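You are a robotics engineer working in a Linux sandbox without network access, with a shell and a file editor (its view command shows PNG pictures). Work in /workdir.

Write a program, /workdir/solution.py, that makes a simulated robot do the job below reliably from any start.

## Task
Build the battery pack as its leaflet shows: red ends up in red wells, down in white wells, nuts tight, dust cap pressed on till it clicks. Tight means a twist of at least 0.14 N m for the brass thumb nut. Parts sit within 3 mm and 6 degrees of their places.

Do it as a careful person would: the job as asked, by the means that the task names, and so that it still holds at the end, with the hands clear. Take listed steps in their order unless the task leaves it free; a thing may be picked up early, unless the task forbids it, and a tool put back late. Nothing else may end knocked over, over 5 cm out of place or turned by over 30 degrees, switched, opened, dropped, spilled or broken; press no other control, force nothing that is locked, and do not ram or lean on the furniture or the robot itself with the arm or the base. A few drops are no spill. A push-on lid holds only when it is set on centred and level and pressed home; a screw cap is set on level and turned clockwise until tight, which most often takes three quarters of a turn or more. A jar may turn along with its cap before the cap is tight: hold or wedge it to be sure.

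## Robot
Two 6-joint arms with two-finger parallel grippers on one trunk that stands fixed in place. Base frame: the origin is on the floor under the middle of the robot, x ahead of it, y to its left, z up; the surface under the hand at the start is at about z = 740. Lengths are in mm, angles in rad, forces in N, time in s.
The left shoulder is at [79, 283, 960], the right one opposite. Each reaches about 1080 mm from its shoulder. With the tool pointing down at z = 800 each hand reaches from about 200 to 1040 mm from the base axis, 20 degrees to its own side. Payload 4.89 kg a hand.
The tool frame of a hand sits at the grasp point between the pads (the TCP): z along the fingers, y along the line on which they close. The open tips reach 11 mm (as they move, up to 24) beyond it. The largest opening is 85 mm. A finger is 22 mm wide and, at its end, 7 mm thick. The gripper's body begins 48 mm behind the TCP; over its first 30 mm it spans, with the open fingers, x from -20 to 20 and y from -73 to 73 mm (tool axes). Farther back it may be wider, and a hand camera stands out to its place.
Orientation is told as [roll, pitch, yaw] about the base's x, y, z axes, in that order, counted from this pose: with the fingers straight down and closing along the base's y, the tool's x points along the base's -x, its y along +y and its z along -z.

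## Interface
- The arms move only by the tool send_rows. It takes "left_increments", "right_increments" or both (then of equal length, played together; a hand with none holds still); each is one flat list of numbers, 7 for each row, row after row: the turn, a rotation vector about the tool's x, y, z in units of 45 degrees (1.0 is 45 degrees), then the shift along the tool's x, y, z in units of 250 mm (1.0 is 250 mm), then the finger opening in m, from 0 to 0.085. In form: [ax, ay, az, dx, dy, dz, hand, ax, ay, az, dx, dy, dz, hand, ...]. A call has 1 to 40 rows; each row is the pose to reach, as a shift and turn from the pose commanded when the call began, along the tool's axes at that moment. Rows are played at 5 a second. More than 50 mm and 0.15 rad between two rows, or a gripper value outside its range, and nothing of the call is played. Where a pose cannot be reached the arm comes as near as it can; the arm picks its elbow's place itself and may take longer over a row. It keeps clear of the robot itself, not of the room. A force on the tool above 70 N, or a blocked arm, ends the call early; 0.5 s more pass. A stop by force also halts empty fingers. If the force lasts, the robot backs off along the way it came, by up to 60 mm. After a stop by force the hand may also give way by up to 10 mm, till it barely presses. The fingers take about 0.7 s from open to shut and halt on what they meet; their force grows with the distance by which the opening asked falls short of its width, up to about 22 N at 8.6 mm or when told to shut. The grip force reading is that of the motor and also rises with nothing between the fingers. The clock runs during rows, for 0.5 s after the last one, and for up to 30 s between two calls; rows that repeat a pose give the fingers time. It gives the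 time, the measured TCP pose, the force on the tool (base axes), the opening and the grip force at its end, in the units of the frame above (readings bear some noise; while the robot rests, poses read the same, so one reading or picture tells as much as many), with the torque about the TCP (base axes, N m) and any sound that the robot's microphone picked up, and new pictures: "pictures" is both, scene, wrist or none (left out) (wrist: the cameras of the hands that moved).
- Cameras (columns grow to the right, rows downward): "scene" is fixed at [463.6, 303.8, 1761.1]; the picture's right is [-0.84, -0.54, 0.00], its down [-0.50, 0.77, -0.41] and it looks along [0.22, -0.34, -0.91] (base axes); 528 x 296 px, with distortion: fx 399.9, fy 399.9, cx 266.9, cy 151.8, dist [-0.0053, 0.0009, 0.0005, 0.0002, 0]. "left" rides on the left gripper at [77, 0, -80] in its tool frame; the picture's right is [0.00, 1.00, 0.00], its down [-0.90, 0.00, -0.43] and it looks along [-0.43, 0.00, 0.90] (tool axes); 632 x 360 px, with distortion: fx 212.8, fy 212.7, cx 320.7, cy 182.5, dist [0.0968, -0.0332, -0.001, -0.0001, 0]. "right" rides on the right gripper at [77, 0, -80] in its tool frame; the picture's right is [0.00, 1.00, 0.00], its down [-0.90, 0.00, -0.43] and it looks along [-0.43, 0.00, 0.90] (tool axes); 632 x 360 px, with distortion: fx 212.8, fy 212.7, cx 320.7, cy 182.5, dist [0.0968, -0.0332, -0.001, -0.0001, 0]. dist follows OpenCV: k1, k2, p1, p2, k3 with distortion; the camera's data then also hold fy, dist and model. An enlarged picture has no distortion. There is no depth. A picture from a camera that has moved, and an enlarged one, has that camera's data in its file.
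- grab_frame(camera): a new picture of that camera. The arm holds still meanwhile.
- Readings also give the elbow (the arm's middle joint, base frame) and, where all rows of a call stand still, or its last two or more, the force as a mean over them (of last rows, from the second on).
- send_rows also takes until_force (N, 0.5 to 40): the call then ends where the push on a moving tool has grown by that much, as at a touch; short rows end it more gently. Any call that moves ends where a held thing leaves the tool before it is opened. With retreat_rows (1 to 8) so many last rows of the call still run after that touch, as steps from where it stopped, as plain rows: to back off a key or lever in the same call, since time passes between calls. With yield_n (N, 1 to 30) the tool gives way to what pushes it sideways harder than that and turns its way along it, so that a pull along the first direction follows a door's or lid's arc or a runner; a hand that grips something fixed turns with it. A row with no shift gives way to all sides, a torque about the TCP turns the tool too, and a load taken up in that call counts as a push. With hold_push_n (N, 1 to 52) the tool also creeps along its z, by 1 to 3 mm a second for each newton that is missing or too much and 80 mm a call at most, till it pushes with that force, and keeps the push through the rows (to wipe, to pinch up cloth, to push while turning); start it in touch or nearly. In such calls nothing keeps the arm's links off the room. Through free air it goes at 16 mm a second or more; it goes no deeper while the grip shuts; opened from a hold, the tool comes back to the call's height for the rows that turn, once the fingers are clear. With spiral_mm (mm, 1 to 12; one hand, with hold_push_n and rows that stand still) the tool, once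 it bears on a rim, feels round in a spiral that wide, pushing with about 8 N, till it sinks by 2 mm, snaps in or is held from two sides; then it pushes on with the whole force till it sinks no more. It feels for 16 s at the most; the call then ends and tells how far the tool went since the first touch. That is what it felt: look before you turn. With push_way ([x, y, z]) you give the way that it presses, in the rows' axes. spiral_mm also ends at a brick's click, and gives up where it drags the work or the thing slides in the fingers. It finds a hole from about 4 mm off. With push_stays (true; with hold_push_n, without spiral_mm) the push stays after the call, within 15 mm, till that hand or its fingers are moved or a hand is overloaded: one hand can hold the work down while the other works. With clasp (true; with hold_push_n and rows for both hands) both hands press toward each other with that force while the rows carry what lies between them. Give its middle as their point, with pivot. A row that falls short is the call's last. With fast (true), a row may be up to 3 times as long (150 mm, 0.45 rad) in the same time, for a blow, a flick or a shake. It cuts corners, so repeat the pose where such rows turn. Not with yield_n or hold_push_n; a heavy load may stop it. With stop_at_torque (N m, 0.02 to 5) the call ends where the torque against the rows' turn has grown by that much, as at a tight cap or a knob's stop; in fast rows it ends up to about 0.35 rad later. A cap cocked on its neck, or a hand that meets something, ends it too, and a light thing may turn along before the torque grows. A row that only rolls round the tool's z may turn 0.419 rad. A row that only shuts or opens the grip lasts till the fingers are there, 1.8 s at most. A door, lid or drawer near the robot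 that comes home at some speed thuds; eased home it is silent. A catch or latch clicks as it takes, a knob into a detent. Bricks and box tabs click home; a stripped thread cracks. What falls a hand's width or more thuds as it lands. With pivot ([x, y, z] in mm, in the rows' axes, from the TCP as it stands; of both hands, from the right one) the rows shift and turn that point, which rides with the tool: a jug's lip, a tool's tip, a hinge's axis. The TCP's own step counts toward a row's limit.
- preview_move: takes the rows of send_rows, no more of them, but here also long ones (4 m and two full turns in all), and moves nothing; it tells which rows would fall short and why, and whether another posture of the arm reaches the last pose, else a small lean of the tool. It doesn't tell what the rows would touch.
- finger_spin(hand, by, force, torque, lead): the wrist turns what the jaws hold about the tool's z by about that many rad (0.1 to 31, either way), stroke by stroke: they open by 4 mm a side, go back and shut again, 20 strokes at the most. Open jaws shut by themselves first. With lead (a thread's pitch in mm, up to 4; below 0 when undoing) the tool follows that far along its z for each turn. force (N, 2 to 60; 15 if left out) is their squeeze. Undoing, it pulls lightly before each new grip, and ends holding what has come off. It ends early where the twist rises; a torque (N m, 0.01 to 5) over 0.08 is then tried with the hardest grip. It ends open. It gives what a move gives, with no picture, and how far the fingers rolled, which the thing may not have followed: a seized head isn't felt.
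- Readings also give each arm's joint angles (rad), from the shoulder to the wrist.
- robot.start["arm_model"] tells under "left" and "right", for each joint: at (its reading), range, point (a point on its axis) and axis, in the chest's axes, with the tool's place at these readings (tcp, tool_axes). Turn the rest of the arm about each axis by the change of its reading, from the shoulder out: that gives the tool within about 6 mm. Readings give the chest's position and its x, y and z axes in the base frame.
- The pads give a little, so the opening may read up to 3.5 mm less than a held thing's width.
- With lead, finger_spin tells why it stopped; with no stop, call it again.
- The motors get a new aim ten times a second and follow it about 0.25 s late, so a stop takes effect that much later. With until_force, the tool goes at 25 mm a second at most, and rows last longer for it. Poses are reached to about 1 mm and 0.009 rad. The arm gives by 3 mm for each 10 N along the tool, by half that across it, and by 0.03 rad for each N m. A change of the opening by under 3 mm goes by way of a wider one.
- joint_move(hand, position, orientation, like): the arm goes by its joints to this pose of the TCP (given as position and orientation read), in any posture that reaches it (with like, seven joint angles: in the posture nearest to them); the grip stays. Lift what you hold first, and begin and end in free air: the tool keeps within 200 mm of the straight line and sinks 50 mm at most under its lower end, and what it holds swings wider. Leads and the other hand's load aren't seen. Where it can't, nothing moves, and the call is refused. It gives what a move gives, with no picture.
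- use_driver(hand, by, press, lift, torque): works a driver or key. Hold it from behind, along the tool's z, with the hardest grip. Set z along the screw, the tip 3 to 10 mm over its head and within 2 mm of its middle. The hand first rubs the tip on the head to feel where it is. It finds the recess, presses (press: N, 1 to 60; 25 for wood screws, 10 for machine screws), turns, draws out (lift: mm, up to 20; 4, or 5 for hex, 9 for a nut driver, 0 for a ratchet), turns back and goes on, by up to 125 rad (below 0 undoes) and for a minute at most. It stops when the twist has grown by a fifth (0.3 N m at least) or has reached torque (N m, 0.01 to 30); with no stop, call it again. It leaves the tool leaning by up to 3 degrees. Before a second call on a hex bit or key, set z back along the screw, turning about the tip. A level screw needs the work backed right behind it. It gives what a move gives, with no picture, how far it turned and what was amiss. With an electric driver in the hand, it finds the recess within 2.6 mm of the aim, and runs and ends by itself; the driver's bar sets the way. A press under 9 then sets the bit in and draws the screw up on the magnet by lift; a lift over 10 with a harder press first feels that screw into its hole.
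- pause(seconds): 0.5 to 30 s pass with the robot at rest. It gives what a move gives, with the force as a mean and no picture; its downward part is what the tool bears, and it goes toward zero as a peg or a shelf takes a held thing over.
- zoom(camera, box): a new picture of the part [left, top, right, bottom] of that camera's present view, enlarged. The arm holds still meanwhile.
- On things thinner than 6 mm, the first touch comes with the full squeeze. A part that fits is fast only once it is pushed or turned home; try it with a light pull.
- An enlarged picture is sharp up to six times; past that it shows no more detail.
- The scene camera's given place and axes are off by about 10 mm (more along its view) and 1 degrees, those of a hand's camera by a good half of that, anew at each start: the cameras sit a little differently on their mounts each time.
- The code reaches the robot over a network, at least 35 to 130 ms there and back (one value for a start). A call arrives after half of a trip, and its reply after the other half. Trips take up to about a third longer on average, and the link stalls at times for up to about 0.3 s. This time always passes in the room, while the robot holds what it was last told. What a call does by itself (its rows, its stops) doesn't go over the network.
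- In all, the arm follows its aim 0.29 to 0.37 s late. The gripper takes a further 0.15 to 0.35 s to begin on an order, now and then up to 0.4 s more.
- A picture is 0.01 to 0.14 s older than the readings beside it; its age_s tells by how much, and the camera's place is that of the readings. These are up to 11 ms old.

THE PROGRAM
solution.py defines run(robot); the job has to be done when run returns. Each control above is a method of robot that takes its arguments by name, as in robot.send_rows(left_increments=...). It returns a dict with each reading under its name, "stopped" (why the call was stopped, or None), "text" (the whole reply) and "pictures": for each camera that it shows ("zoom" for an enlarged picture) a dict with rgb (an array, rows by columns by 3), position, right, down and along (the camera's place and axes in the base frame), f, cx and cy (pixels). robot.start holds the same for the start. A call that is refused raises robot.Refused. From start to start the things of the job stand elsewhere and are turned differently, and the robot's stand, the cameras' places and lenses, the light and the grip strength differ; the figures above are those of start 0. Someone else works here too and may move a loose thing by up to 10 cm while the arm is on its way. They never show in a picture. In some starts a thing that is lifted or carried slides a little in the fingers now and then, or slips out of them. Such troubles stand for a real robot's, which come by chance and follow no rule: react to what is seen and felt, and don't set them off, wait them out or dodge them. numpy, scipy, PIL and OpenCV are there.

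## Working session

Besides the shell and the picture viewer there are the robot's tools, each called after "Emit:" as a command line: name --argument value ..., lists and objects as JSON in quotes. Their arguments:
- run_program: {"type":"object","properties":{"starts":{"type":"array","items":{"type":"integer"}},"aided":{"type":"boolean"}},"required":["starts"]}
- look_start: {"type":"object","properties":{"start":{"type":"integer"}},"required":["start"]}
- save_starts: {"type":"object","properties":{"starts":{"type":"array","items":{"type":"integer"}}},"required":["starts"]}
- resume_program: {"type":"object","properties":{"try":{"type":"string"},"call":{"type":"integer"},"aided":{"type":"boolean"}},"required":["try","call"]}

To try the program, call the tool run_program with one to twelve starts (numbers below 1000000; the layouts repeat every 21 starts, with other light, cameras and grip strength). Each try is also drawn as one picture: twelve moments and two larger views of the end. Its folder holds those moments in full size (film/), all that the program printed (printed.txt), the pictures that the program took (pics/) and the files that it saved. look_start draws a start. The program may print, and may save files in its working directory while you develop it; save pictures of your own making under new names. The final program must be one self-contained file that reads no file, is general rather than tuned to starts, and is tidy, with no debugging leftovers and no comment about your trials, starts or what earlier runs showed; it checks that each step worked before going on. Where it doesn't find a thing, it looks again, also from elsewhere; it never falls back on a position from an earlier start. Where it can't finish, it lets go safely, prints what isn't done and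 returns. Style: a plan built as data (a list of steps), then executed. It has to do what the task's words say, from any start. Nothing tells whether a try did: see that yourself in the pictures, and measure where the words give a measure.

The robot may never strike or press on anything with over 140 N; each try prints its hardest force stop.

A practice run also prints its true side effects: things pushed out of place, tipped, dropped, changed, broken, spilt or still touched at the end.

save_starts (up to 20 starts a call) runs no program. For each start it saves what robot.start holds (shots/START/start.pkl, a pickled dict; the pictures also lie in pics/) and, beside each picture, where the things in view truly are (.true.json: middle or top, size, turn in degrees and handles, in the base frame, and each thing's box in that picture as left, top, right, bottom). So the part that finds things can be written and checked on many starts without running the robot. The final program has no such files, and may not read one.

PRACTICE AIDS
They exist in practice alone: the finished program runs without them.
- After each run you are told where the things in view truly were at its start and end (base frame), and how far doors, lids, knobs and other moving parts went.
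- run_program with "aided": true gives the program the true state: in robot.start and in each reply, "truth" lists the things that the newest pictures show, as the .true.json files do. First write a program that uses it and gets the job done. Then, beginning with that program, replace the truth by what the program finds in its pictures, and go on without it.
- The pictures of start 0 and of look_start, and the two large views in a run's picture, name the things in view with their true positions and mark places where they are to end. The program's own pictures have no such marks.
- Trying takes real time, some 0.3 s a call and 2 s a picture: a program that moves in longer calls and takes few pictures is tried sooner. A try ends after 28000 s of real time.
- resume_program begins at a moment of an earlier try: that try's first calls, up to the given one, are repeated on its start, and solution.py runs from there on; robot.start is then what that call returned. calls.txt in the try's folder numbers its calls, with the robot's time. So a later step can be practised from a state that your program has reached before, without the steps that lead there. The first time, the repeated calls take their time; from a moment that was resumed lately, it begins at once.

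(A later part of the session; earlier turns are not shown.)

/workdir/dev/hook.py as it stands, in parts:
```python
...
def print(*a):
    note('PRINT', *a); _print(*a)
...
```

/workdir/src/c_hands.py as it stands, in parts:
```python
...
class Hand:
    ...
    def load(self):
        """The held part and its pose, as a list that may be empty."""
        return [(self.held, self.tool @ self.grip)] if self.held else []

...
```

```bash
cd /workdir && cut -c1-210 runs/011_start3/log.txt | awk '/== cell 5/{f=1} f' | head -170
```

```text
 307.4 c166 == cell 5
 307.4 c166 grasp left cell at [594. 238.] cost 0.1 yaw -0.00 lean 0 w 21
 314.4 c169 #26 v43 part 0.31 [0.56, 0.91] sup 0.91/259 at [596.23 239.59 745.  ] d [2.23 1.59 5.  ] [ 0.   -0.   -1.84]
 318.8 c172 #27 v44 near 0.91 [-0.02  0.01] sup 0.95/259 at [596.21 239.62 745.  ] d [-0.01  0.03 -0.  ] [ 0.   -0.   -6.97]
 324.6 c175 gap 21.2 [-0.28  0.   73.7 ] [-0.28 -0.65 73.7 ]
 334.2 c180 #28 v45 grip sup 0.69/229 at [671.73  70.6  860.68] d [ 0.48 -0.04 -0.  ] [-0.  0.  0.]
 334.2 c181 #29 v46 case sup 0.92/380 at [655.07  44.4  740.  ] d [-0.39  0.07 -0.  ] [ 0.   -0.    0.14]
 344.9 c185 peck [0. 0.] from [ 0.42 -0.56 16.8 ] to [-0.08 -0.16  7.9 ] False [ 1.7  0.5 -0.4] [ 0.05 -0.15 -0.03]
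 351.4 c190 #30 v47 case sup 0.91/448 at [654.93  44.64 740.  ] d [0.24 0.13 0.  ] [ 0.   -0.   -0.09]
 351.4 c191 #31 v48 seated sup 0.96/233 at [671.77  70.45 746.21] d [0.   0.02 1.21] [-0.   -0.    0.02]
 351.4 c191 == cell 6
 351.4 c191 grasp right cell at [634. -62.] cost 0.2 yaw 0.52 lean 0 w 21
 363.9 c196 #32 v49 part 0.51 [0.93, 0.86] sup 0.93/241 at [635.81 -62.26 740.  ] d [ 1.81 -0.26  0.  ] [-0.   0.   1.9]
 368.2 c199 #33 v50 near 0.74 [-0.15  0.01] sup 0.78/241 at [633.62 -63.08 745.  ] d [-2.19 -0.83  5.  ] [ 0.    0.   49.22]
 374.4 c202 gap 21.0 [ 0.42  0.   75.6 ] [-0.02  0.67 75.8 ]
 392.7 c210 #34 v51 grip sup 0.49/244 at [ 521.52   29.51 1048.26] d [-0.59  0.22 -0.  ] [-0. -0.  0.]
 398.7 c213 gap 20.8 [-0.1 -0.4  1.6]
 417.1 c220 #35 v52 grip sup 0.45/238 at [672.78  19.31 861.17] d [ 0.17 -0.1  -0.  ] [-0. -0.  0.]
 417.1 c220 PRINT cell 6: the cell has slid in the fingers
 432.1 c226 grasp right cell at [546.  46.] cost 0.0 yaw 0.52 lean 0 w 21
 445.5 c232 #36 v53 part 0.59 [0.81, 0.85] sup 0.85/259 at [546.4   42.29 745.  ] d [ 2.21 -3.02  5.  ] [ 0.    0.   33.86]
 449.2 c235 #37 v54 near 0.79 [-0.18 -0.09] sup 0.82/259 at [546.12  42.07 745.  ] d [-0.14 -0.32  0.  ] [-0.   -0.    0.63]
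 455.1 c238 gap 21.1 [-0.38  0.   75.9 ] [-0.3  -1.04 76.1 ]
 464.0 c243 #38 v55 grip sup 0.59/227 at [672.73  19.75 860.24] d [-0.44  0.18  0.  ] [-0.  0. -0.]
 464.0 c244 #39 v56 case sup 0.88/421 at [654.58  43.75 740.  ] d [-0.87  0.39 -0.  ] [0.   0.   0.23]
 471.6 c246 PRINT cell 6: the cell met something above its place
 490.1 c252 grasp right cell at [546.  46.] cost 0.0 yaw 0.52 lean 0 w 21
 495.0 c256 #40 v57 part 0.52 [0.88, 0.88] sup 0.88/259 at [548.39  46.64 740.  ] d [ 2.39 -0.64  0.  ] [  0.     0.   -29.78]
 499.4 c259 #41 v58 near 0.88 [0.1  0.04] sup 0.93/259 at [549.05  46.92 740.  ] d [ 0.71 -0.09  0.  ] [-0.    0.    7.89]
 505.2 c262 gap 21.1 [-0.98  0.   75.6 ] [-0.98 -0.2  75.6 ]
 514.1 c267 #42 v59 grip sup 0.83/223 at [673.49  20.35 860.06] d [ 0.32 -0.01 -0.  ] [ 0.  0. -0.]
 514.1 c268 #43 v60 case sup 0.88/391 at [654.88  43.76 740.  ] d [-0.01 -0.3   0.  ] [0.   0.   0.04]
 524.5 c272 peck [0. 0.] from [-0.52 -0.79 17.  ] to [ 0.21  0.03 14.2 ] True [0.5 0.3 1.1] [0.05 0.02 0.  ]
 527.0 c274 peck [0. 0.] from [-0.81  1.07 15.2 ] to [-0.47  0.96 14.9 ] True [ 0.2 -0.5  0.3] [-0.02 -0.03 -0.03]
 530.3 c276 peck [0.7 0. ] from [ 0.72 -0.16 16.7 ] to [ 0.85 -0.8  10.9 ] False [-1.2 -0.5 -1.1] [-0.05  0.13  0.01]
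 537.1 c281 #44 v61 case sup 0.88/414 at [654.97  43.72 740.  ] d [-0.04 -0.09  0.  ] [ 0.    0.   -0.07]
 537.1 c282 #45 v62 seated sup 0.94/233 at [674.2   19.66 746.49] d [-0.    0.    1.49] [ 0.   -0.    0.01]
 537.1 c282 == monitor board
 537.1 c282 grasp left monitor board at [720. 318.] cost 1.6 yaw 1.60 lean 0 w 7
 550.2 c287 #46 v63 part 0.30 [0.93, 0.93] sup 0.93/161 at [719.68 318.49 740.  ] d [0.5 0.3 0. ] [-0.    0.   -4.06]
 554.0 c290 #47 v64 near 0.89 [-0.01  0.04] sup 0.84/161 at [719.7  316.63 745.  ] d [-1.87 -0.09  5.  ] [ 0.    0.   -0.28]
 559.1 c293 gap 7.0 [-0.05  0.   82.8 ] [-0.05 -1.   82.8 ]
 572.1 c298 #48 v65 grip sup 0.56/132 at [653.8   43.9  861.26] d [-0.31 -0.3  -0.  ] [-0. -0.  0.]
 572.1 c299 #49 v66 case sup 0.91/331 at [655.08  44.46 740.  ] d [ 0.73 -0.14  0.  ] [ 0.  -0.  -0.2]
 582.2 c303 peck [0. 0.] from [-1.1  -0.94 16.6 ] to [-0.84  0.45 14.8 ] True [ 0.3 -0.1  0.4] [ 0.01 -0.03  0.01]
 585.1 c305 peck [0. 0.] from [ 0.3  -1.06 17.7 ] to [ 1.7  -0.86 14.9 ] True [ 0.9 -0.1  0. ] [ 0.   -0.03  0.02]
 587.9 c307 peck [0.7 0. ] from [ 0.62  0.29 16.4 ] to [-0.04  1.02 15.  ] True [-0.3  0.5  0.5] [-0.07  0.   -0.01]
 590.8 c309 peck [-0.6  0.4] from [-0.36  0.08 16.6 ] to [-0.08 -0.32 11.4 ] False [ 1.8 -0.6  0.7] [ 0.   -0.06  0.  ]
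 597.7 c314 #50 v67 case sup 0.92/348 at [655.15  44.67 740.  ] d [ 0.2  -0.08  0.  ] [ 0.   -0.   -0.06]
 597.7 c315 #51 v68 seated sup 0.83/129 at [655.01  44.66 745.07] d [-0.   -0.14  0.07] [ 0.   -0.   -0.04]
 597.7 c315 == sleeve 1
 597.7 c315 grasp left sleeve at [768. 234.] cost 1.8 yaw -1.57 lean 0 w 13
 602.8 c318 #52 v69 part 0.50 [1.0] sup 1.00/173 at [768.64 234.3  740.  ] d [0.64 0.3  0.  ] [0.   0.   2.38]
 606.9 c321 #53 v70 near 1.00 [0.07 0.06] sup 0.98/173 at [768.78 234.39 740.  ] d [0.14 0.09 0.  ] [0.   0.   1.68]
 612.9 c324 gap 12.7 [ 0.86  0.   36.6 ] [ 0.86 -0.49 36.7 ]
 620.6 c329 #54 v71 grip sup 0.86/104 at [653.61  91.1  860.74] d [ 0.95  0.2  -0.  ] [-0. -0.  0.]
 620.6 c330 #55 v72 case sup 0.88/304 at [654.95  44.43 740.  ] d [-0.23  0.21 -0.  ] [ 0.   -0.    0.06]
 628.0 c334 peck [0. 0.] from [-1.16  0.33 89.11] to [-0.08 -0.77 70.7 ] True [-0.5 -0.2  0.4] [0.   0.06 0.02]
 629.2 c335 rub [1.87 1.05]
 632.5 c337 peck [ 0.2 -1. ] from [-0.35 -0.95 71.6 ] to [-0.11 -0.06 66.1 ] True [ 2.1  0.8 -0.4] [ 0.05  0.01 -0.01]
 633.6 c338 rub [ 0.71 -0.6 ]
 637.8 c340 peck [ 0.1 -0.5] from [-0.64 -1.13 68.51] to [-0.42 -1.35 55.6 ] True [-0.6  0.7 -0.1] [ 0.   -0.01 -0.01]
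 638.9 c341 rub [1.62 1.34]
 647.8 c343 peck [ 0.  -1.8] from [-0.55 -2.03 57.4 ] to [-0.01 -1.23  8.3 ] False [ 0.4 -1.  -0.4] [ 0.   -0.01 -0.03]
 654.8 c348 #56 v73 case sup 0.88/326 at [655.92  44.23 740.  ] d [-0.24 -0.96  0.  ] [ 0.   -0.   -0.88]
 654.8 c349 #57 v74 seated sup 0.99/143 at [654.01  92.19 760.48] d [ 0.   -0.41  0.49] [-0.   -0.   -0.01]
 654.8 c349 == sleeve 2
 654.8 c349 grasp right sleeve at [422. 222.] cost 8.2 yaw 2.88 lean 0 w 13
 671.1 c354 #58 v75 part 0.44 [0.93] sup 0.93/173 at [423.04 220.73 740.  ] d [ 1.04 -1.27  0.  ] [-0.    0.   -3.86]
 674.6 c357 #59 v76 near 0.88 [-0.11  0.12] sup 0.90/173 at [422.84 221.   740.  ] d [-0.2   0.27  0.  ] [-0.    0.    0.02]
 680.8 c360 gap 13.0 [ 2.41  0.   37.4 ] [ 2.5 -2.3 37.3]
 690.1 c365 #60 v77 grip sup 0.88/103 at [658.5   -5.77 860.54] d [ 0.19 -0.08  0.  ] [ 0. -0.  0.]
 690.1 c366 #61 v78 case sup 0.91/338 at [655.88  43.52 740.  ] d [-0.71  0.06 -0.  ] [ 0.   -0.    0.27]
 697.5 c370 peck [0. 0.] from [ 0.43  0.61 88.89] to [ 0.58 -0.27 67.69] True [-0.8 -0.1  0.2] [ 0.02 -0.02  0.  ]
 698.6 c371 rub [ 2.49 -0.5 ]
 708.7 c373 peck [ 0.7 -0.3] from [ 0.4  -0.08 70.78] to [ 0.42 -0.12  9.09] False [-0.2  0.9  0.1] [ 0.    0.01 -0.02]
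 715.7 c378 #62 v79 case sup 0.86/340 at [655.45  43.24 740.  ] d [-0.27  0.44 -0.  ] [0.   0.   0.09]
 715.7 c379 #63 v80 seated sup 0.96/136 at [657.43  -4.73 759.65] d [-0.01 -0.18 -0.35] [ 0.   -0.    0.03]
 715.7 c379 == cell grid
 715.7 c379 grasp right cell grid at [536. -92.] cost 1.2 yaw 1.57 lean 0 w 65
 720.0 c382 #64 v81 part 0.83 [0.95] sup 0.95/478 at [537.32 -92.04 740.  ] d [-0.04 -1.32 -0.  ] [-0.    0.   -2.28]
 723.9 c385 #65 v82 near 0.80 [-0.03  0.39] sup 0.93/478 at [537.29 -91.53 740.  ] d [0.51 0.05 0.  ] [-0.   -0.    0.01]
 729.6 c388 gap 64.7 [-0.33  0.   19.1 ] [-0.53 -1.15 19.3 ]
 737.2 c393 #66 v83 grip sup 0.81/494 at [655.72  42.39 861.44] d [ 0.55 -0.03  0.  ] [-0.  0.  0.]
 737.2 c394 #67 v84 case sup 0.80/138 at [655.73  42.97 740.  ] d [-0.27 -0.27  0.  ] [-0.    0.   -0.08]
 747.2 c398 peck [0. 0.] from [-0.33  0.5  57.1 ] to [-0.34  0.19 26.1 ] True [ 0.9 -0.1 -0.9] [0.03 0.01 0.02]
 748.4 c399 rub [ 0.06 -0.31]
 753.4 c401 peck [-0.3  0. ] from [ 0.24  0.87 28.2 ] to [0.03 0.58 8.5 ] True [-0.2  1.   0.2] [-0.01 -0.01 -0.04]
 754.5 c402 rub [ 0.16 -0.61]
 758.6 c404 peck [0.1 0.3] from [ 0.14 -0.31 11.01] to [ 0.02 -0.25  0.31] True [ 0.3 -0.1  0.3] [-0.1   0.03  0.02]
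 765.0 c409 #68 v85 case sup 0.73/202 at [655.15  43.33 740.  ] d [ 0.38  0.56 -0.  ] [0.   0.   0.48]
 765.0 c410 #69 v86 seated sup 0.88/264 at [655.26  43.33 792.17] d [-0.01 -0.1   0.17] [-0.  -0.  -0.4]
 765.0 c410 == contact board
 765.0 c410 grasp right contact board at [736. -90.] cost 0.2 yaw 0.12 lean 0 w 58
 771.6 c413 #70 v87 part 0.62 [1.0] sup 1.00/466 at [736.79 -90.3  740.  ] d [ 0.75 -0.39  0.  ] [-0.   -0.    1.98]
 775.6 c416 #71 v88 near 0.86 [0.28 0.04] sup 0.88/466 at [737.31 -90.23 740.  ] d [ 0.53 -0.01 -0.  ] [-0.   -0.    0.02]
 781.1 c419 gap 58.1 [ 1.54  0.   20.81] [ 1.63 -1.35 20.9 ]
 790.7 c424 #72 v89 grip sup 0.89/481 at [655.01  43.29 861.74] d [-0.02 -0.04  0.  ] [-0.  0.  0.]
 790.7 c425 #73 v90 case sup 0.84/98 at [655.19  43.1  740.  ] d [-0.24 -0.02 -0.  ] [0.   0.   0.11]
 798.2 c429 peck [0. 0.] from [-0.35 -0.34 33.79] to [ 0.58  0.32 20.09] True [ 1.4  0.1 -0.8] [-0.01 -0.01 -0.06]
 799.3 c430 rub [ 0.33 -1.25]
 803.4 c432 peck [ 0.7 -0.2] from [ 0.51  0.05 22.51] to [ 0.31 -0.01 11.21] True [ 0.   0.4 -0.8] [ 0.04 -0.01 -0.02]
 804.5 c433 rub [ 0.78 -0.21]
 808.9 c435 peck [ 0.7 -0.2] from [ 0.22 -0.03 13.3 ] to [ 0.55 -0.24  0.19] True [-1.  -0.4  0.7] [0.05 0.01 0.04]
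 815.3 c440 #74 v91 case sup 0.76/162 at [655.09  42.85 740.  ] d [-0.24  0.11 -0.  ] [0.   0.   0.22]
 815.3 c441 #75 v92 seated sup 0.96/437 at [655.35  42.85 815.05] d [-0.02 -0.25  0.05] [ 0.    0.   -0.15]
 815.3 c441 == lid
 815.3 c441 grasp right lid at [ 908. -262.] cost 27.3 yaw 1.69 lean -0.15 w 58
 823.3 c445 #76 v93 part 0.92 [0.88] sup 0.88/307 at [ 908.08 -261.77  740.  ] d [ 0.22 -0.11 -0.  ] [ 0.    0.   -1.53]
 827.3 c448 #77 v94 near 0.83 [0.02 0.14] sup 0.82/307 at [ 908.18 -261.46  740.  ] d [ 0.3  -0.12  0.  ] [0. 0. 0.]
 833.3 c451 gap 58.1 [ 0.23  0.   21.78] [ 0.21 -0.68 21.88]
 851.7 c458 grasp right lid at [496.  -4.] cost 0.0 yaw 0.52 lean 0 w 58
 856.5 c462 #78 v95 part 0.88 [0.84] sup 0.84/307 at [497.78  -3.29 740.  ] d [ 1.9  -0.28 -0.  ] [0.   0.   0.18]
 860.3 c465 #79 v96 near 0.74 [0.34 0.17] sup 0.87/307 at [498.33  -3.12 740.  ] d [ 0.56 -0.13  0.  ] [ 0.   -0.    0.05]
 866.6 c468 gap 58.0 [ 1.3  0.  21. ] [ 1.21 -0.68 21.  ]
 875.5 c473 #80 v97 grip sup 0.73/323 at [655.48  43.75 860.32] d [ 0.27 -0.05  0.  ] [-0.  0.  0.]
 875.5 c474 #81 v98 case sup 0.69/88 at [655.81  42.5  740.  ] d [-0.39 -0.7   0.  ] [ 0.   -0.   -1.51]
 881.8 c478 peck [0. 0.] from [ 0.44 -0.63 26.91] to [ 0.46  0.77 22.7 ] True [-0.1  0.   1.6] [0.   0.02 0.07]
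 884.3 c480 peck [0. 0.] from [ 0.82 -0.73 24.8 ] to [ 0.72 -0.73 23.9 ] True [ 1.4  0.6 -0.2] [-0.02  0.02 -0.01]
 887.3 c482 peck [0.7 0. ] from [ 1.24  0.26 26.51] to [ 0.95 -0.03 24.11] True [ 0.1 -0.6  1.7] [0.06 0.05 0.  ]
 890.1 c484 peck [-0.6  0.4] from [-1.72  0.8  25.91] to [-1.48  0.7  24.2 ] True [ 0.9 -0.8  0.9] [ 0.03 -0.01 -0.01]
 892.7 c486 peck [ 0.2 -0.7] from [-0.06 -0.6  26.01] to [ 0.94 -0.43 24.21] True [0.4 0.2 1.5] [ 0.04  0.03 -0.01]
 895.5 c488 peck [0.2 0.7] from [-0.64  0.55 26.19] to [-1.15  0.16 24.39] True [0.1 0.8 0.6] [-0.03  0.    0.02]
 898.3 c490 peck [-0.6 -0.4] from [-0.62 -0.31 26.31] to [ 0.31 -0.13 24.11] True [0.3 0.3 0.6] [ 0.05 -0.02  0.01]
 901.4 c492 peck [1.4 0. ] from [ 1.24 -0.78 27.2 ] to [ 1.25  0.52 23.5 ] True [0.4 0.5 0.6] [0.03 0.01 0.1 ]
 904.2 c494 peck [0.2 1.4] from [ 0.44  0.04 25.4 ] to [ 0.27  0.35 23.6 ] True [-0.2  0.9  0.3] [0.01 0.02 0.09]
 906.8 c496 peck [-1.3  0.5] from [-1.47  0.09 25.41] to [-0.84  0.32 24.01] True [0.5 0.4 0.4] [0.09 0.01 0.02]
 909.6 c498 peck [-0.7 -1.2] from [-1.32 -1.49 25.91] to [-2.36 -0.67 24.11] True [ 0.8  0.3 -0.1] [ 0.02  0.01 -0.02]
 912.2 c500 peck [ 1.1 -0.9] from [ 0.63 -2.32 26.1 ] to [ 1.52 -2.44 24.4 ] True [0.  0.3 0.7] [-0.06  0.   -0.01]
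 915.2 c502 peck [1.1 0.9] from [ 1.41  2.25 26.41] to [ 1.5   2.05 23.71] True [-0.4 -0.3  0.9] [-0.04  0.02 -0.03]
 917.9 c504 peck [-0.7  1.2] from [-0.2   1.65 25.71] to [-0.41  1.36 23.81] True [ 0.2  0.9 -0.3] [0.05 0.   0.03]
 920.7 c506 peck [-1.3 -0.5] from [-1.17 -0.73 25.71] to [-1.01 -0.24 24.1 ] True [-0.8 -0.3  0.3] [0.04 0.01 0.03]
 923.4 c508 peck [ 0.2 -1.4] from [ 0.53 -2.12 26.1 ] to [ 0.23 -2.02 24.2 ] True [ 0.5 -0.4  1.2] [ 0.03 -0.03  0.01]
 923.4 c508 PRINT lid: the lid does not go in
 939.2 c514 grasp right lid at [496.  -4.] cost 0.0 yaw 0.52 lean 0 w 58
 943.8 c518 #82 v99 part 0.89 [0.83] sup 0.83/307 at [496.17  -5.11 740.  ] d [-0.41 -1.05 -0.  ] [0.   0.   0.19]
 947.8 c521 #83 v100 near 0.78 [0.31 0.17] sup 0.87/307 at [496.65  -4.96 740.  ] d [ 0.49 -0.11  0.  ] [ 0.    0.   -0.01]
 954.3 c524 gap 58.0 [ 0.83  0.   21.4 ] [ 0.83 -1.1  21.7 ]
 962.9 c529 #84 v101 grip sup 0.76/323 at [655.2   43.91 860.52] d [ 0.35 -0.    0.  ] [ 0.  0. -0.]
 962.9 c530 #85 v102 case sup 0.63/86 at [655.82  42.43 740.  ] d [-0.07 -0.01 -0.  ] [0.   0.   0.14]
 968.8 c534 peck [0. 0.] from [ 1.43  0.27 25.1 ] to [-0.08 -0.09 24.3 ] True [ 0.4 -0.9  1.4] [0.06 0.03 0.01]
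 971.5 c536 peck [0. 0.] from [ 0.02 -0.19 26.1 ] to [-0.39 -0.78 24.2 ] True [-0.3 -1.   0. ] [ 0.04 -0.01  0.02]
 974.5 c538 peck [0.7 0. ] from [ 0.75  0.69 26.1 ] to [ 1.63  1.57 24.1 ] True [ 0.  -0.5 -0.3] [-0.04 -0.01 -0.01]
 977.1 c540 peck [-0.6  0.4] from [-1.06  0.16 25.5 ] to [-0.58  0.34 24.4 ] True [-0.4 -0.8  1.3] [-0.06 -0.03  0.02]
 980.0 c542 peck [ 0.2 -0.7] from [ 0.23 -1.7  27.  ] to [-0.2  -0.69 24.4 ] True [ 0.5  0.  -0.4] [ 0.03  0.02 -0.02]
 982.8 c544 peck [0.2 0.7] from [ 0.37  0.24 26.3 ] to [ 0.58  0.04 24.6 ] True [-0.2  0.1  0.9] [ 0.04  0.01 -0.01]
 985.5 c546 peck [-0.6 -0.4] from [ 0.04 -0.65 26.1 ] to [-0.2  -0.47 24.  ] True [ 0.1 -0.3  0.3] [ 0.   -0.01  0.01]
 988.4 c548 peck [1.4 0. ] from [ 0.95 -0.37 26.  ] to [ 0.9   0.77 23.3 ] True [-0.9 -0.1  0.5] [0.01 0.02 0.02]
 991.1 c550 peck [0.2 1.4] from [-0.53  0.45 25.2 ] to [-0.32  0.84 24.1 ] True [ 0.1  0.2 -0.4] [ 0.   -0.02  0.  ]
 993.9 c552 peck [-1.3  0.5] from [-0.5   0.98 25.2 ] to [-0.19  1.17 24.7 ] True [0.  1.1 0.8] [-0.03  0.01  0.  ]
 997.0 c554 peck [-0.7 -1.2] from [-0.59 -2.38 27.5 ] to [-0.09 -2.27 24.2 ] True [-0.7  0.4  0. ] [ 0.03  0.01 -0.02]
 999.9 c556 peck [ 1.1 -0.9] from [ 0.21 -0.45 26.21] to [ 1.01  0.85 23.5 ] True [-0.7 -0.2  1.4] [0.01 0.04 0.07]
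1002.6 c558 peck [1.1 0.9] from [-0.35  0.66 25.3 ] to [-0.47 -0.04 24.  ] True [-0.6 -0.3  1. ] [ 0.05 -0.01 -0.03]
1005.5 c560 peck [-0.7  1.2] from [ 0.15  0.97 26.1 ] to [ 0.54  0.66 23.1 ] True [-0.6  1.   1.6] [0.01 0.01 0.09]
1008.2 c562 peck [-1.3 -0.5] from [-1.91 -1.27 25.4 ] to [-1.5  -1.08 24.  ] True [-0.4 -0.6  0.9] [ 0.   -0.04 -0.03]
1011.1 c564 peck [ 0.2 -1.4] from [-0.79 -0.7  26.3 ] to [ 0.18 -0.01 23.6 ] True [-0.3 -0.4  0.9] [ 0.02 -0.02  0.03]
1011.1 c564 PRINT lid: the lid does not go in
1026.7 c570 grasp right lid at [496.  -4.] cost 0.0 yaw 0.52 lean 0 w 58
1031.1 c574 #86 v103 part 0.89 [0.85] sup 0.85/307 at [496.12  -4.1  740.  ] d [ 0.05 -0.14 -0.  ] [ 0.    0.   -0.09]
1034.9 c577 #87 v104 near 0.81 [0.22 0.12] sup 0.90/307 at [496.47  -4.   740.  ] d [ 0.35 -0.1   0.  ] [ 0.    0.   -0.12]
1040.9 c580 gap 57.9 [-0.36  0.   22.7 ] [-0.49  1.07 22.79]
1049.6 c585 #88 v105 grip sup 0.82/322 at [657.13  45.43 860.78] d [ 0.75 -0.    0.  ] [ 0.  0. -0.]
1049.6 c586 #89 v106 case sup 0.61/87 at [655.69  42.58 740.  ] d [ 0.15  0.13 -0.  ] [-0.    0.    0.19]
1055.7 c590 peck [0. 0.] from [-0.46 -0.03 26.21] to [-0.22 -0.24 23.81] True [-0.1 -0.9  0.8] [ 0.06  0.   -0.01]
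1058.5 c592 peck [0. 0.] from [-0.37 -0.2  25.7 ] to [-0.17 -0.08 24.  ] True [ 0.2 -0.8 -0.2] [-0.01 -0.03  0.02]
1061.3 c594 peck [0.7 0. ] from [ 1.11  0.62 26.11] to [ 0.64  0.24 22.81] True [-1.3 -0.9  0.7] [ 0.03 -0.01  0.14]
1064.2 c596 peck [-0.6  0.4] from [-1.36  0.31 25.4 ] to [-0.38 -0.35 23.8 ] True [-1.3 -0.1 -0.1] [0.04 0.04 0.01]
1067.2 c598 peck [ 0.2 -0.7] from [-0.01 -0.04 25.01] to [ 0.19  0.25 21.41] True [-0.7 -0.4 -0.9] [0.   0.01 0.21]
1068.4 c599 rub [-0.1   0.39]
1070.9 c601 peck [0.2 0.4] from [ 0.34  0.13 24.4 ] to [-0.11  0.34 23.  ] True [0.4 0.  1.1] [0.03 0.   0.02]
```

```bash
cd /workdir && for s in 0 1 2 3 4 5 6 7 8 9; do echo "--- $s"; grep -E "PRINT|DROP|NOT SEATED|STOP|SOUND|real|spin|probe|pressed|calib" runs/011_start$s/log.txt | cut -c1-230; done
```

```text
--- 0
  74.3 c46 calib [ -0.81  -0.39 -10.05] [  1.04 -14.51   0.34] [591.83 -43.04] 89.02
 109.7 c60 calib [  0.87   5.46 -11.73] [6.7  4.26 2.81] [592.57 -43.17] 89.22
 844.7 c437 spin 18.675 None ['chest axes: [[1.0, 0.0, 0.0], [0.0, 1.0, 0.0], [0.0, 0.0, 1.0]]', 'fingers rolled: 18.675', 'strokes: 7'] [593.7   5.8 859.1]
 906.4 c438 spin 15.708 None ['chest axes: [[1.0, 0.0, 0.0], [0.0, 1.0, 0.0], [0.0, 0.0, 1.0]]', 'fingers rolled: 15.708', 'strokes: 6'] [593.4   5.8 858.1]
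 978.9 c439 STOP it turns too hard, or the strokes slip, at about 0.17 N m
 978.9 c439 spin 9.896 it turns too hard, or the strokes slip, at about 0.17 N m ['fingers rolled: 9.896', 'strokes: 8', 'stopped: it turns too hard, or the strokes slip, at about 0.17 N m'] [593.6   5.8 857.1]
1031.0 c481 probe [0.057, 0.07, 0.067, 0.083, 0.073, 0.08, 0.067, 0.07, 0.04, 0.047] 22.0 21.7
1037.6 c488 PRINT thumb nut 1: the case is not where it was
1160.0 c577 PRINT thumb nut 1: the thumb nut does not go in
1304.5 c675 PRINT thumb nut 1: the thumb nut does not go in
1439.3 c771 PRINT thumb nut 1: the thumb nut does not go in
1573.4 c867 PRINT thumb nut 1: the thumb nut does not go in
1573.4 c867 real 2951 cpu 53
--- 1
  71.6 c46 calib [-0.69  1.65 17.8 ] [-5.74 -1.25  6.27] [806.4 -29.6] 13.5
 108.7 c60 calib [-3.61  5.59  7.62] [-3.75 -2.89  5.47] [806.09 -29.25] 13.4
 586.8 c341 PRINT sleeve 2: the sleeve has slid in the fingers
 770.3 c464 PRINT cell grid: the cell grid does not go in
 816.5 c485 STOP stopped in row 12 (left hand): the held thing left the tool; the commanded pose is now the measured one
 816.5 c485 DROP cell grid [781.81 -15.34 871.6 ] 16.0 stopped in row 12 (left hand): the held thing left the tool; the commanded pose is now the measured one
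 816.5 c485 PRINT cell grid: the cell grid slipped out of the fingers
1018.7 c619 PRINT cell grid: the cell grid does not go in
1026.7 c621 STOP stopped in row 13 (left hand): the held thing left the tool; the commanded pose is now the measured one
1026.7 c621 SOUND heard thud
1026.7 c621 DROP cell grid [536.23 122.69 872.1 ] 0.3 stopped in row 13 (left hand): the held thing left the tool; the commanded pose is now the measured one
1026.7 c621 PRINT cell grid: the cell grid slipped out of the fingers
1198.9 c744 PRINT cell grid: the cell grid does not go in
1198.9 c744 real 1563 cpu 48
--- 2
  68.9 c45 calib [-0.42  4.31 -1.87] [ 5.79 -0.24 -2.46] [637.66 -15.79] 10.05
 101.5 c58 calib [ 0.27  0.04 -5.04] [ 0.78  2.8  -1.02] [637.22 -15.19] 10.02
 719.5 c431 PRINT cell grid: the cell grid does not go in
 855.9 c527 PRINT cell grid: the cell grid does not go in
 992.0 c623 PRINT cell grid: the cell grid does not go in
1127.1 c718 PRINT cell grid: the cell grid does not go in
1261.6 c812 PRINT cell grid: the cell grid does not go in
1261.6 c812 real 1703 cpu 46
--- 3
  75.1 c46 calib [  6.21   0.06 -12.62] [10.14  1.61 -1.31] [655.02  44.05] 92.94
 110.1 c60 calib [ 2.05 -1.75 -0.06] [-2.83 -0.49 -5.1 ] [655.14  44.71] 92.61
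 417.1 c220 PRINT cell 6: the cell has slid in the fingers
 471.6 c246 PRINT cell 6: the cell met something above its place
 923.4 c508 PRINT lid: the lid does not go in
1011.1 c564 PRINT lid: the lid does not go in
1219.9 c658 spin 18.675 None ['chest axes: [[1.0, 0.0, 0.0], [0.0, 1.0, 0.0], [0.0, 0.0, 1.0]]', 'fingers rolled: 18.675', 'strokes: 7'] [653.1  91.7 861.2]
1281.4 c659 spin 15.708 None ['chest axes: [[1.0, 0.0, 0.0], [0.0, 1.0, 0.0], [0.0, 0.0, 1.0]]', 'fingers rolled: 15.708', 'strokes: 6'] [652.6  92.1 859.6]
1331.0 c660 STOP it turns too hard, or the strokes slip, at about 0.18 N m
1331.0 c660 spin 7.33 it turns too hard, or the strokes slip, at about 0.18 N m ['fingers rolled: 7.33', 'strokes: 5', 'stopped: it turns too hard, or the strokes slip, at about 0.18 N m'] [652.6  92.5 858.9]
1386.1 c702 probe [0.07, 0.067, 0.04, 0.057, 0.043, 0.07, 0.08, 0.053, 0.067, 0.067] 22.1 26.8
1532.8 c751 spin 17.977 None ['chest axes: [[1.0, 0.0, 0.0], [0.0, 1.0, 0.0], [0.0, 0.0, 1.0]]', 'fingers rolled: 17.977', 'strokes: 7'] [655.2  -4.4 863.3]
1594.1 c752 spin 15.708 None ['chest axes: [[1.0, 0.0, 0.0], [0.0, 1.0, 0.0], [0.0, 0.0, 1.0]]', 'fingers rolled: 15.708', 'strokes: 6'] [655.6  -4.5 862.4]
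1655.3 c753 spin 15.708 None ['chest axes: [[1.0, 0.0, 0.0], [0.0, 1.0, 0.0], [0.0, 0.0, 1.0]]', 'fingers rolled: 15.708', 'strokes: 6'] [655.1  -4.9 862.8]
1716.6 c754 spin 15.708 None ['chest axes: [[1.0, 0.0, 0.0], [0.0, 1.0, 0.0], [0.0, 0.0, 1.0]]', 'fingers rolled: 15.708', 'strokes: 6'] [654.8  -5.4 862.4]
1778.0 c755 spin 15.708 None ['chest axes: [[1.0, 0.0, 0.0], [0.0, 1.0, 0.0], [0.0, 0.0, 1.0]]', 'fingers rolled: 15.708', 'strokes: 6'] [655.1  -5.2 863.6]
1835.9 c798 probe [0.0, 0.017, -0.003, 0.003, 0.007, -0.017, -0.02, 0.0, -0.013, 0.003] 21.3 26.7
1842.7 c804 NOT SEATED
1905.6 c840 SOUND heard snap
1905.6 c840 pressed [ 1.67 -0.46  1.4 ] [-3.8 -1.6 20.5]
1919.6 c848 real 2961 cpu 56
--- 4
  69.8 c45 calib [0.4  2.95 0.9 ] [-0.78  0.09  3.09] [717.74  30.76] -178.95
 103.9 c59 calib [ 0.65 -1.66 11.44] [ 0.23  1.38 -2.47] [718.16  30.44] -179.27
 805.8 c432 spin 17.977 None ['chest axes: [[1.0, 0.0, 0.0], [0.0, 1.0, 0.0], [0.0, 0.0, 1.0]]', 'fingers rolled: 17.977', 'strokes: 7'] [669.3  29.7 861.3]
 866.6 c433 spin 15.708 None ['chest axes: [[1.0, 0.0, 0.0], [0.0, 1.0, 0.0], [0.0, 0.0, 1.0]]', 'fingers rolled: 15.708', 'strokes: 6'] [668.6  28.9 860. ]
 923.8 c434 STOP the twist at the wrist rose to the torque asked for
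 923.8 c434 spin 9.111 the twist at the wrist rose to the torque asked for ['fingers rolled: 9.111', 'strokes: 6', 'stopped: the twist at the wrist rose to the torque asked for'] [668.5  28.9 860.5]
 973.9 c476 probe [0.083, 0.073, 0.09, 0.087, 0.047, 0.057, 0.083, 0.053, 0.073, 0.08] 22.0 43.2
1083.8 c506 spin 18.675 None ['chest axes: [[1.0, 0.0, 0.0], [0.0, 1.0, 0.0], [0.0, 0.0, 1.0]]', 'fingers rolled: 18.675', 'strokes: 7'] [764.9  27.5 865. ]
1145.2 c507 spin 15.708 None ['chest axes: [[1.0, 0.0, 0.0], [0.0, 1.0, 0.0], [0.0, 0.0, 1.0]]', 'fingers rolled: 15.708', 'strokes: 6'] [766.2  27.  870.8]
1173.4 c508 STOP the grip shut on nothing
1173.4 c508 spin 3.142 the grip shut on nothing ['fingers rolled: 3.142', 'strokes: 2', 'stopped: the grip shut on nothing'] [768.9  24.8 875.4]
1218.9 c550 probe [-0.007, -0.007, 0.007, -0.007, -0.027, -0.013, 0.0, 0.01, 0.003, 0.01] 0.2 33.8
1225.2 c557 PRINT thumb nut 2: the case is not where it was
1225.2 c557 PRINT thumb nut 2: no hand reaches the thumb nut
1225.2 c557 PRINT thumb nut 2: no hand reaches the thumb nut
1225.2 c557 PRINT thumb nut 2: no hand reaches the thumb nut
1225.2 c557 PRINT thumb nut 2: no hand reaches the thumb nut
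1225.2 c557 real 1861 cpu 47
--- 5
  72.2 c46 calib [1.15 4.13 5.74] [-0.27  8.19 -4.44] [704.66 -35.57] 55.31
 107.4 c60 calib [-4.57  5.5  -4.73] [-7.02 13.48  0.64] [704.25 -36.15] 55.18
 495.4 c277 NOT SEATED
 745.6 c441 PRINT cell grid: the cell grid does not go in
 884.4 c537 PRINT cell grid: the cell grid does not go in
1022.3 c633 PRINT cell grid: the cell grid does not go in
1160.4 c728 PRINT cell grid: the cell grid does not go in
1299.5 c824 PRINT cell grid: the cell grid does not go in
1299.5 c824 real 1821 cpu 46
--- 6
  75.9 c46 calib [-2.3   3.21  2.  ] [-8.99  3.06  1.62] [705.15  33.17] 142.74
 110.8 c60 calib [-4.26  8.17  5.3 ] [10.75 -8.85  9.32] [705.07  32.38] 142.77
 821.2 c420 spin 17.977 None ['chest axes: [[1.0, 0.0, 0.0], [0.0, 1.0, 0.0], [0.0, 0.0, 1.0]]', 'fingers rolled: 17.977', 'strokes: 7'] [667.5  63.1 861.5]
 885.6 c421 spin 15.708 None ['chest axes: [[1.0, 0.0, 0.0], [0.0, 1.0, 0.0], [0.0, 0.0, 1.0]]', 'fingers rolled: 15.708', 'strokes: 6'] [667.6  63.6 860.5]
 943.1 c422 STOP the twist at the wrist rose to the torque asked for
 943.1 c422 spin 6.702 the twist at the wrist rose to the torque asked for ['fingers rolled: 6.702', 'strokes: 6', 'stopped: the twist at the wrist rose to the torque asked for'] [667.2  63.6 860.5]
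 995.3 c464 probe [0.057, 0.09, 0.08, 0.037, 0.05, 0.06, 0.073, 0.08, 0.077, 0.07] 21.3 37.8
1102.2 c492 spin 17.977 None ['chest axes: [[1.0, 0.0, 0.0], [0.0, 1.0, 0.0], [0.0, 0.0, 1.0]]', 'fingers rolled: 17.977', 'strokes: 7'] [741.2   2.9 862.8]
1165.0 c493 spin 15.708 None ['chest axes: [[1.0, 0.0, 0.0], [0.0, 1.0, 0.0], [0.0, 0.0, 1.0]]', 'fingers rolled: 15.708', 'strokes: 6'] [741.1   3.5 862.5]
1228.2 c494 spin 15.708 None ['chest axes: [[1.0, 0.0, 0.0], [0.0, 1.0, 0.0], [0.0, 0.0, 1.0]]', 'fingers rolled: 15.708', 'strokes: 6'] [740.7   2.7 863. ]
1292.3 c495 spin 15.708 None ['chest axes: [[1.0, 0.0, 0.0], [0.0, 1.0, 0.0], [0.0, 0.0, 1.0]]', 'fingers rolled: 15.708', 'strokes: 6'] [740.9   3.  863. ]
1355.1 c496 spin 15.708 None ['chest axes: [[1.0, 0.0, 0.0], [0.0, 1.0, 0.0], [0.0, 0.0, 1.0]]', 'fingers rolled: 15.708', 'strokes: 6'] [741.7   2.9 863.2]
1413.2 c539 probe [0.023, 0.007, 0.01, 0.0, -0.017, -0.003, 0.007, -0.007, 0.003, 0.003] 21.8 37.5
1420.1 c545 NOT SEATED
1455.0 c565 SOUND heard snap
1455.0 c565 pressed [0.17 0.73 1.1 ] [-5.  -2.9 24.6]
1470.7 c573 real 2266 cpu 43
--- 7
  72.3 c46 calib [-0.23  4.49 -6.04] [-2.24  1.49  3.12] [467.3   53.74] 114.21
 105.8 c60 calib [-4.33  9.31  0.12] [-2.37  4.86 -9.13] [467.22  54.23] 114.53
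 464.4 c263 NOT SEATED
 865.9 c440 spin 17.977 None ['chest axes: [[1.0, 0.0, 0.0], [0.0, 1.0, 0.0], [0.0, 0.0, 1.0]]', 'fingers rolled: 17.977', 'strokes: 7'] [446.1  98.5 862.1]
 928.9 c441 spin 15.708 None ['chest axes: [[1.0, 0.0, 0.0], [0.0, 1.0, 0.0], [0.0, 0.0, 1.0]]', 'fingers rolled: 15.708', 'strokes: 6'] [445.7  98.  860.9]
 980.1 c442 STOP the twist at the wrist rose to the torque asked for
 980.1 c442 spin 8.378 the twist at the wrist rose to the torque asked for ['fingers rolled: 8.378', 'strokes: 5', 'stopped: the twist at the wrist rose to the torque asked for'] [445.7  99.4 860.9]
1031.6 c484 probe [0.07, 0.093, 0.08, 0.067, 0.1, 0.07, 0.093, 0.063, 0.063, 0.063] 22.0 41.2
1134.6 c512 spin 18.151 None ['chest axes: [[1.0, 0.0, 0.0], [0.0, 1.0, 0.0], [0.0, 0.0, 1.0]]', 'fingers rolled: 18.151', 'strokes: 7'] [484.5  10.2 863. ]
1197.3 c513 spin 15.708 None ['chest axes: [[1.0, 0.0, 0.0], [0.0, 1.0, 0.0], [0.0, 0.0, 1.0]]', 'fingers rolled: 15.708', 'strokes: 6'] [483.7  10.5 863. ]
1260.4 c514 spin 15.708 None ['chest axes: [[1.0, 0.0, 0.0], [0.0, 1.0, 0.0], [0.0, 0.0, 1.0]]', 'fingers rolled: 15.708', 'strokes: 6'] [484.5  11.4 867.3]
1312.8 c515 STOP the grip shut on nothing
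1312.8 c515 spin 9.425 the grip shut on nothing ['fingers rolled: 9.425', 'strokes: 4', 'stopped: the grip shut on nothing'] [485.4   9.9 874.3]
1359.2 c557 probe [-0.003, 0.007, -0.003, 0.003, -0.007, 0.003, -0.02, 0.01, -0.027, -0.027] 0.0 32.8
1365.9 c564 PRINT thumb nut 2: the case is not where it was
1477.5 c637 PRINT thumb nut 2: no thumb nut could be taken up
1577.5 c705 PRINT thumb nut 2: no thumb nut could be taken up
1677.6 c773 PRINT thumb nut 2: no thumb nut could be taken up
1777.1 c841 PRINT thumb nut 2: no thumb nut could be taken up
1777.1 c841 real 2559 cpu 58
--- 8
  73.5 c46 calib [ 4.06 -2.25 -5.49] [ 0.19  6.03 11.15] [696.49 107.12] 15.59
 108.0 c60 calib [-8.31 -0.64 14.1 ] [  3.99   2.33 -10.47] [696.08 106.75] 15.8
 772.0 c452 PRINT cell grid: the cell grid does not go in
 914.1 c548 PRINT cell grid: the cell grid does not go in
1056.4 c644 PRINT cell grid: the cell grid does not go in
1198.7 c739 PRINT cell grid: the cell grid does not go in
1341.0 c834 PRINT cell grid: the cell grid does not go in
1341.0 c834 real 1779 cpu 45
--- 9
  67.9 c45 calib [ 0.26 -1.72  7.49] [-3.22 -2.21 -5.12] [530.9  -42.39] 67.27
    guess = calibrate(looks, [nearest_turn(g, guess, np.pi) for g in guesses])
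  File "solution.py", line 1558, in calibrate
  File "solution.py", line 587, in calibrate
 104.6 c59 real 123 cpu 15
```

```bash
cd /workdir && python3 - <<'E'
import pickle
L=pickle.load(open('runs/011_start4/views.pkl','rb'))
for e in L:
    if 425<e['call']<495:
        T=e['truth']; T=T['things'] if isinstance(T,dict) else T
        print(e['call'],[ (t['name'][-9:],t['centre'],t.get('yaw'),t.get('tilt')) for t in T if t['name'] in('brass thumb nut','pack case','grey pack lid')])
print([t for t in T if 'nut' in t['name']], [k for k in L[-1]['truth']][:3] if isinstance(L[-1]['truth'],dict) else '')
E
ls runs/011_start4 | grep -v '^o[0-9]'; sed -n '428,440p' runs/011_start4/calls.txt | cut -c1-250; cat dev/nut1.py
```

```text
481 [('pack case', [717.0, 28.0, 793.0], -1.0, 0), (' pack lid', [716.0, 28.0, 834.0], 179.0, 5), ('thumb nut', [669.0, 29.0, 836.0], 103.0, 0), ('thumb nut', [512.0, -60.0, 746.0], 89.0, 0)]
482 [('pack case', [717.0, 28.0, 793.0], -1.0, 0), (' pack lid', [716.0, 28.0, 834.0], 179.0, 5), ('thumb nut', [669.0, 29.0, 836.0], 103.0, 0), ('thumb nut', [512.0, -60.0, 746.0], 89.0, 0)]
487 [('pack case', [717.0, 28.0, 793.0], -1.0, 0), (' pack lid', [716.0, 28.0, 834.0], 179.0, 5), ('thumb nut', [669.0, 29.0, 836.0], 103.0, 0), ('thumb nut', [512.0, -60.0, 746.0], 89.0, 0)]
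490 [('pack case', [717.0, 28.0, 793.0], -1.0, 0), (' pack lid', [716.0, 28.0, 834.0], 179.0, 5), ('thumb nut', [669.0, 29.0, 836.0], 103.0, 0), ('thumb nut', [512.0, -60.0, 746.0], 89.0, 0)]
[{'name': 'brass thumb nut', 'centre': [669.0, 29.0, 836.0], 'size': [22.0, 22.0, 12.0], 'yaw': 103.0, 'tilt': 0, 'foot_top_z': [830.0, 842.0]}, {'name': 'brass thumb nut', 'centre': [512.0, -60.0, 746.0], 'size': [22.0, 22.0, 12.0], 'yaw': 89.0, 'tilt': 0, 'foot_top_z': [740.0, 752.0]}] 
calls.txt
film
film.png
log.txt
pics
printed.txt
solution.py
state_cell_1.pkl
state_cell_2.pkl
state_cell_3.pkl
state_cell_4.pkl
state_cell_5.pkl
state_cell_6.pkl
state_cell_grid.pkl
state_contact_board.pkl
state_lid.pkl
state_monitor_board.pkl
state_sleeve_1.pkl
state_sleeve_2.pkl
state_thumb_nut_1.pkl
state_thumb_nut_2.pkl
views.pkl
428 735.4 s send_rows
429 737.9 s send_rows
430 739.2 s send_rows
431 740.5 s send_rows
432 805.8 s finger_spin
433 866.6 s finger_spin
434 923.8 s finger_spin
435 930.1 s send_rows
436 931.5 s send_rows
437 932.6 s send_rows
438 933.7 s pause
439 934.7 s pause
440 935.8 s pause
def nut_height(bench, hand, step, seat):
    expected = bench.case @ seat @ shift(z=3)
    view = hand.look(corners(NUT, expected, 8))
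    guess = search(view, NUT, expected, {0: (0.5, 0.5), 1: (0.5, 0.5), 2: (12, 0.5)}, bench.pack)
    fit = refine([view], NUT, guess, (0.1, 0.1, 5, FIXED, FIXED, FIXED), bench.pack)
    note('nut', fit, bench.case @ seat, NUT, view)
    return fit.pose
def brief(reply, hand):
    return ' | '.join(l for l in reply['text'].splitlines() if not l.startswith(('chest', 'left' if hand.name == 'right' else 'right')) and 'joint ang' not in l and 'elbow' not in l)
def screw_on(bench, step):
    hand, seat = fetch(bench, step)
    lower_in(bench, hand, step, seat)
    release(hand, 6)
    hand.move(shift(z=8) @ hand.aim)
    place = nut_height(bench, hand, step, seat)
    tool = pose(place[:3, 3], (0, 0, yaw_of(hand.aim))) @ Hold(22, 2.5).tool(0)
    hand.move(tool)
    for k in range(5):
        reply = hand.link.do('finger_spin', hand=hand.name, by=31, force=15, torque=0.06, lead=0.8)
        note(brief(reply, hand), list(reply))
        hand.aim = hand.tool; hand.opening = hand.gap
        nut_height(bench, hand, step, seat)
        if reply['stopped']: break
    back = hand.bearing(hand.aim) + 1.5
    hand.move(pose(hand.aim[:3, 3], (0, 0, back)) @ DOWN)
    hand.set_fingers(0)
    for k in range(14):
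        hand.play([hand.aim @ spin(0.1)] * 3)
        note(k, round(yaw_of(hand.tool), 3), hand.read('ft_torque'), hand.read('contact_force'), hand.gap)
        if abs(hand.read('ft_torque')[2]) > 0.3: break
    hand.set_fingers(32)
    hand.move(shift(z=25) @ hand.aim, pace=0.4)
    hand.move(shift(z=60) @ hand.aim)
    bench.measure_case(hand)
    bench.fitted.append((NUT, seat))
_mp = make_plan
def make_plan(reds):
    return [replace(s, skill=screw_on) if s.shape is NUT else s for s in _mp(reds)]
```

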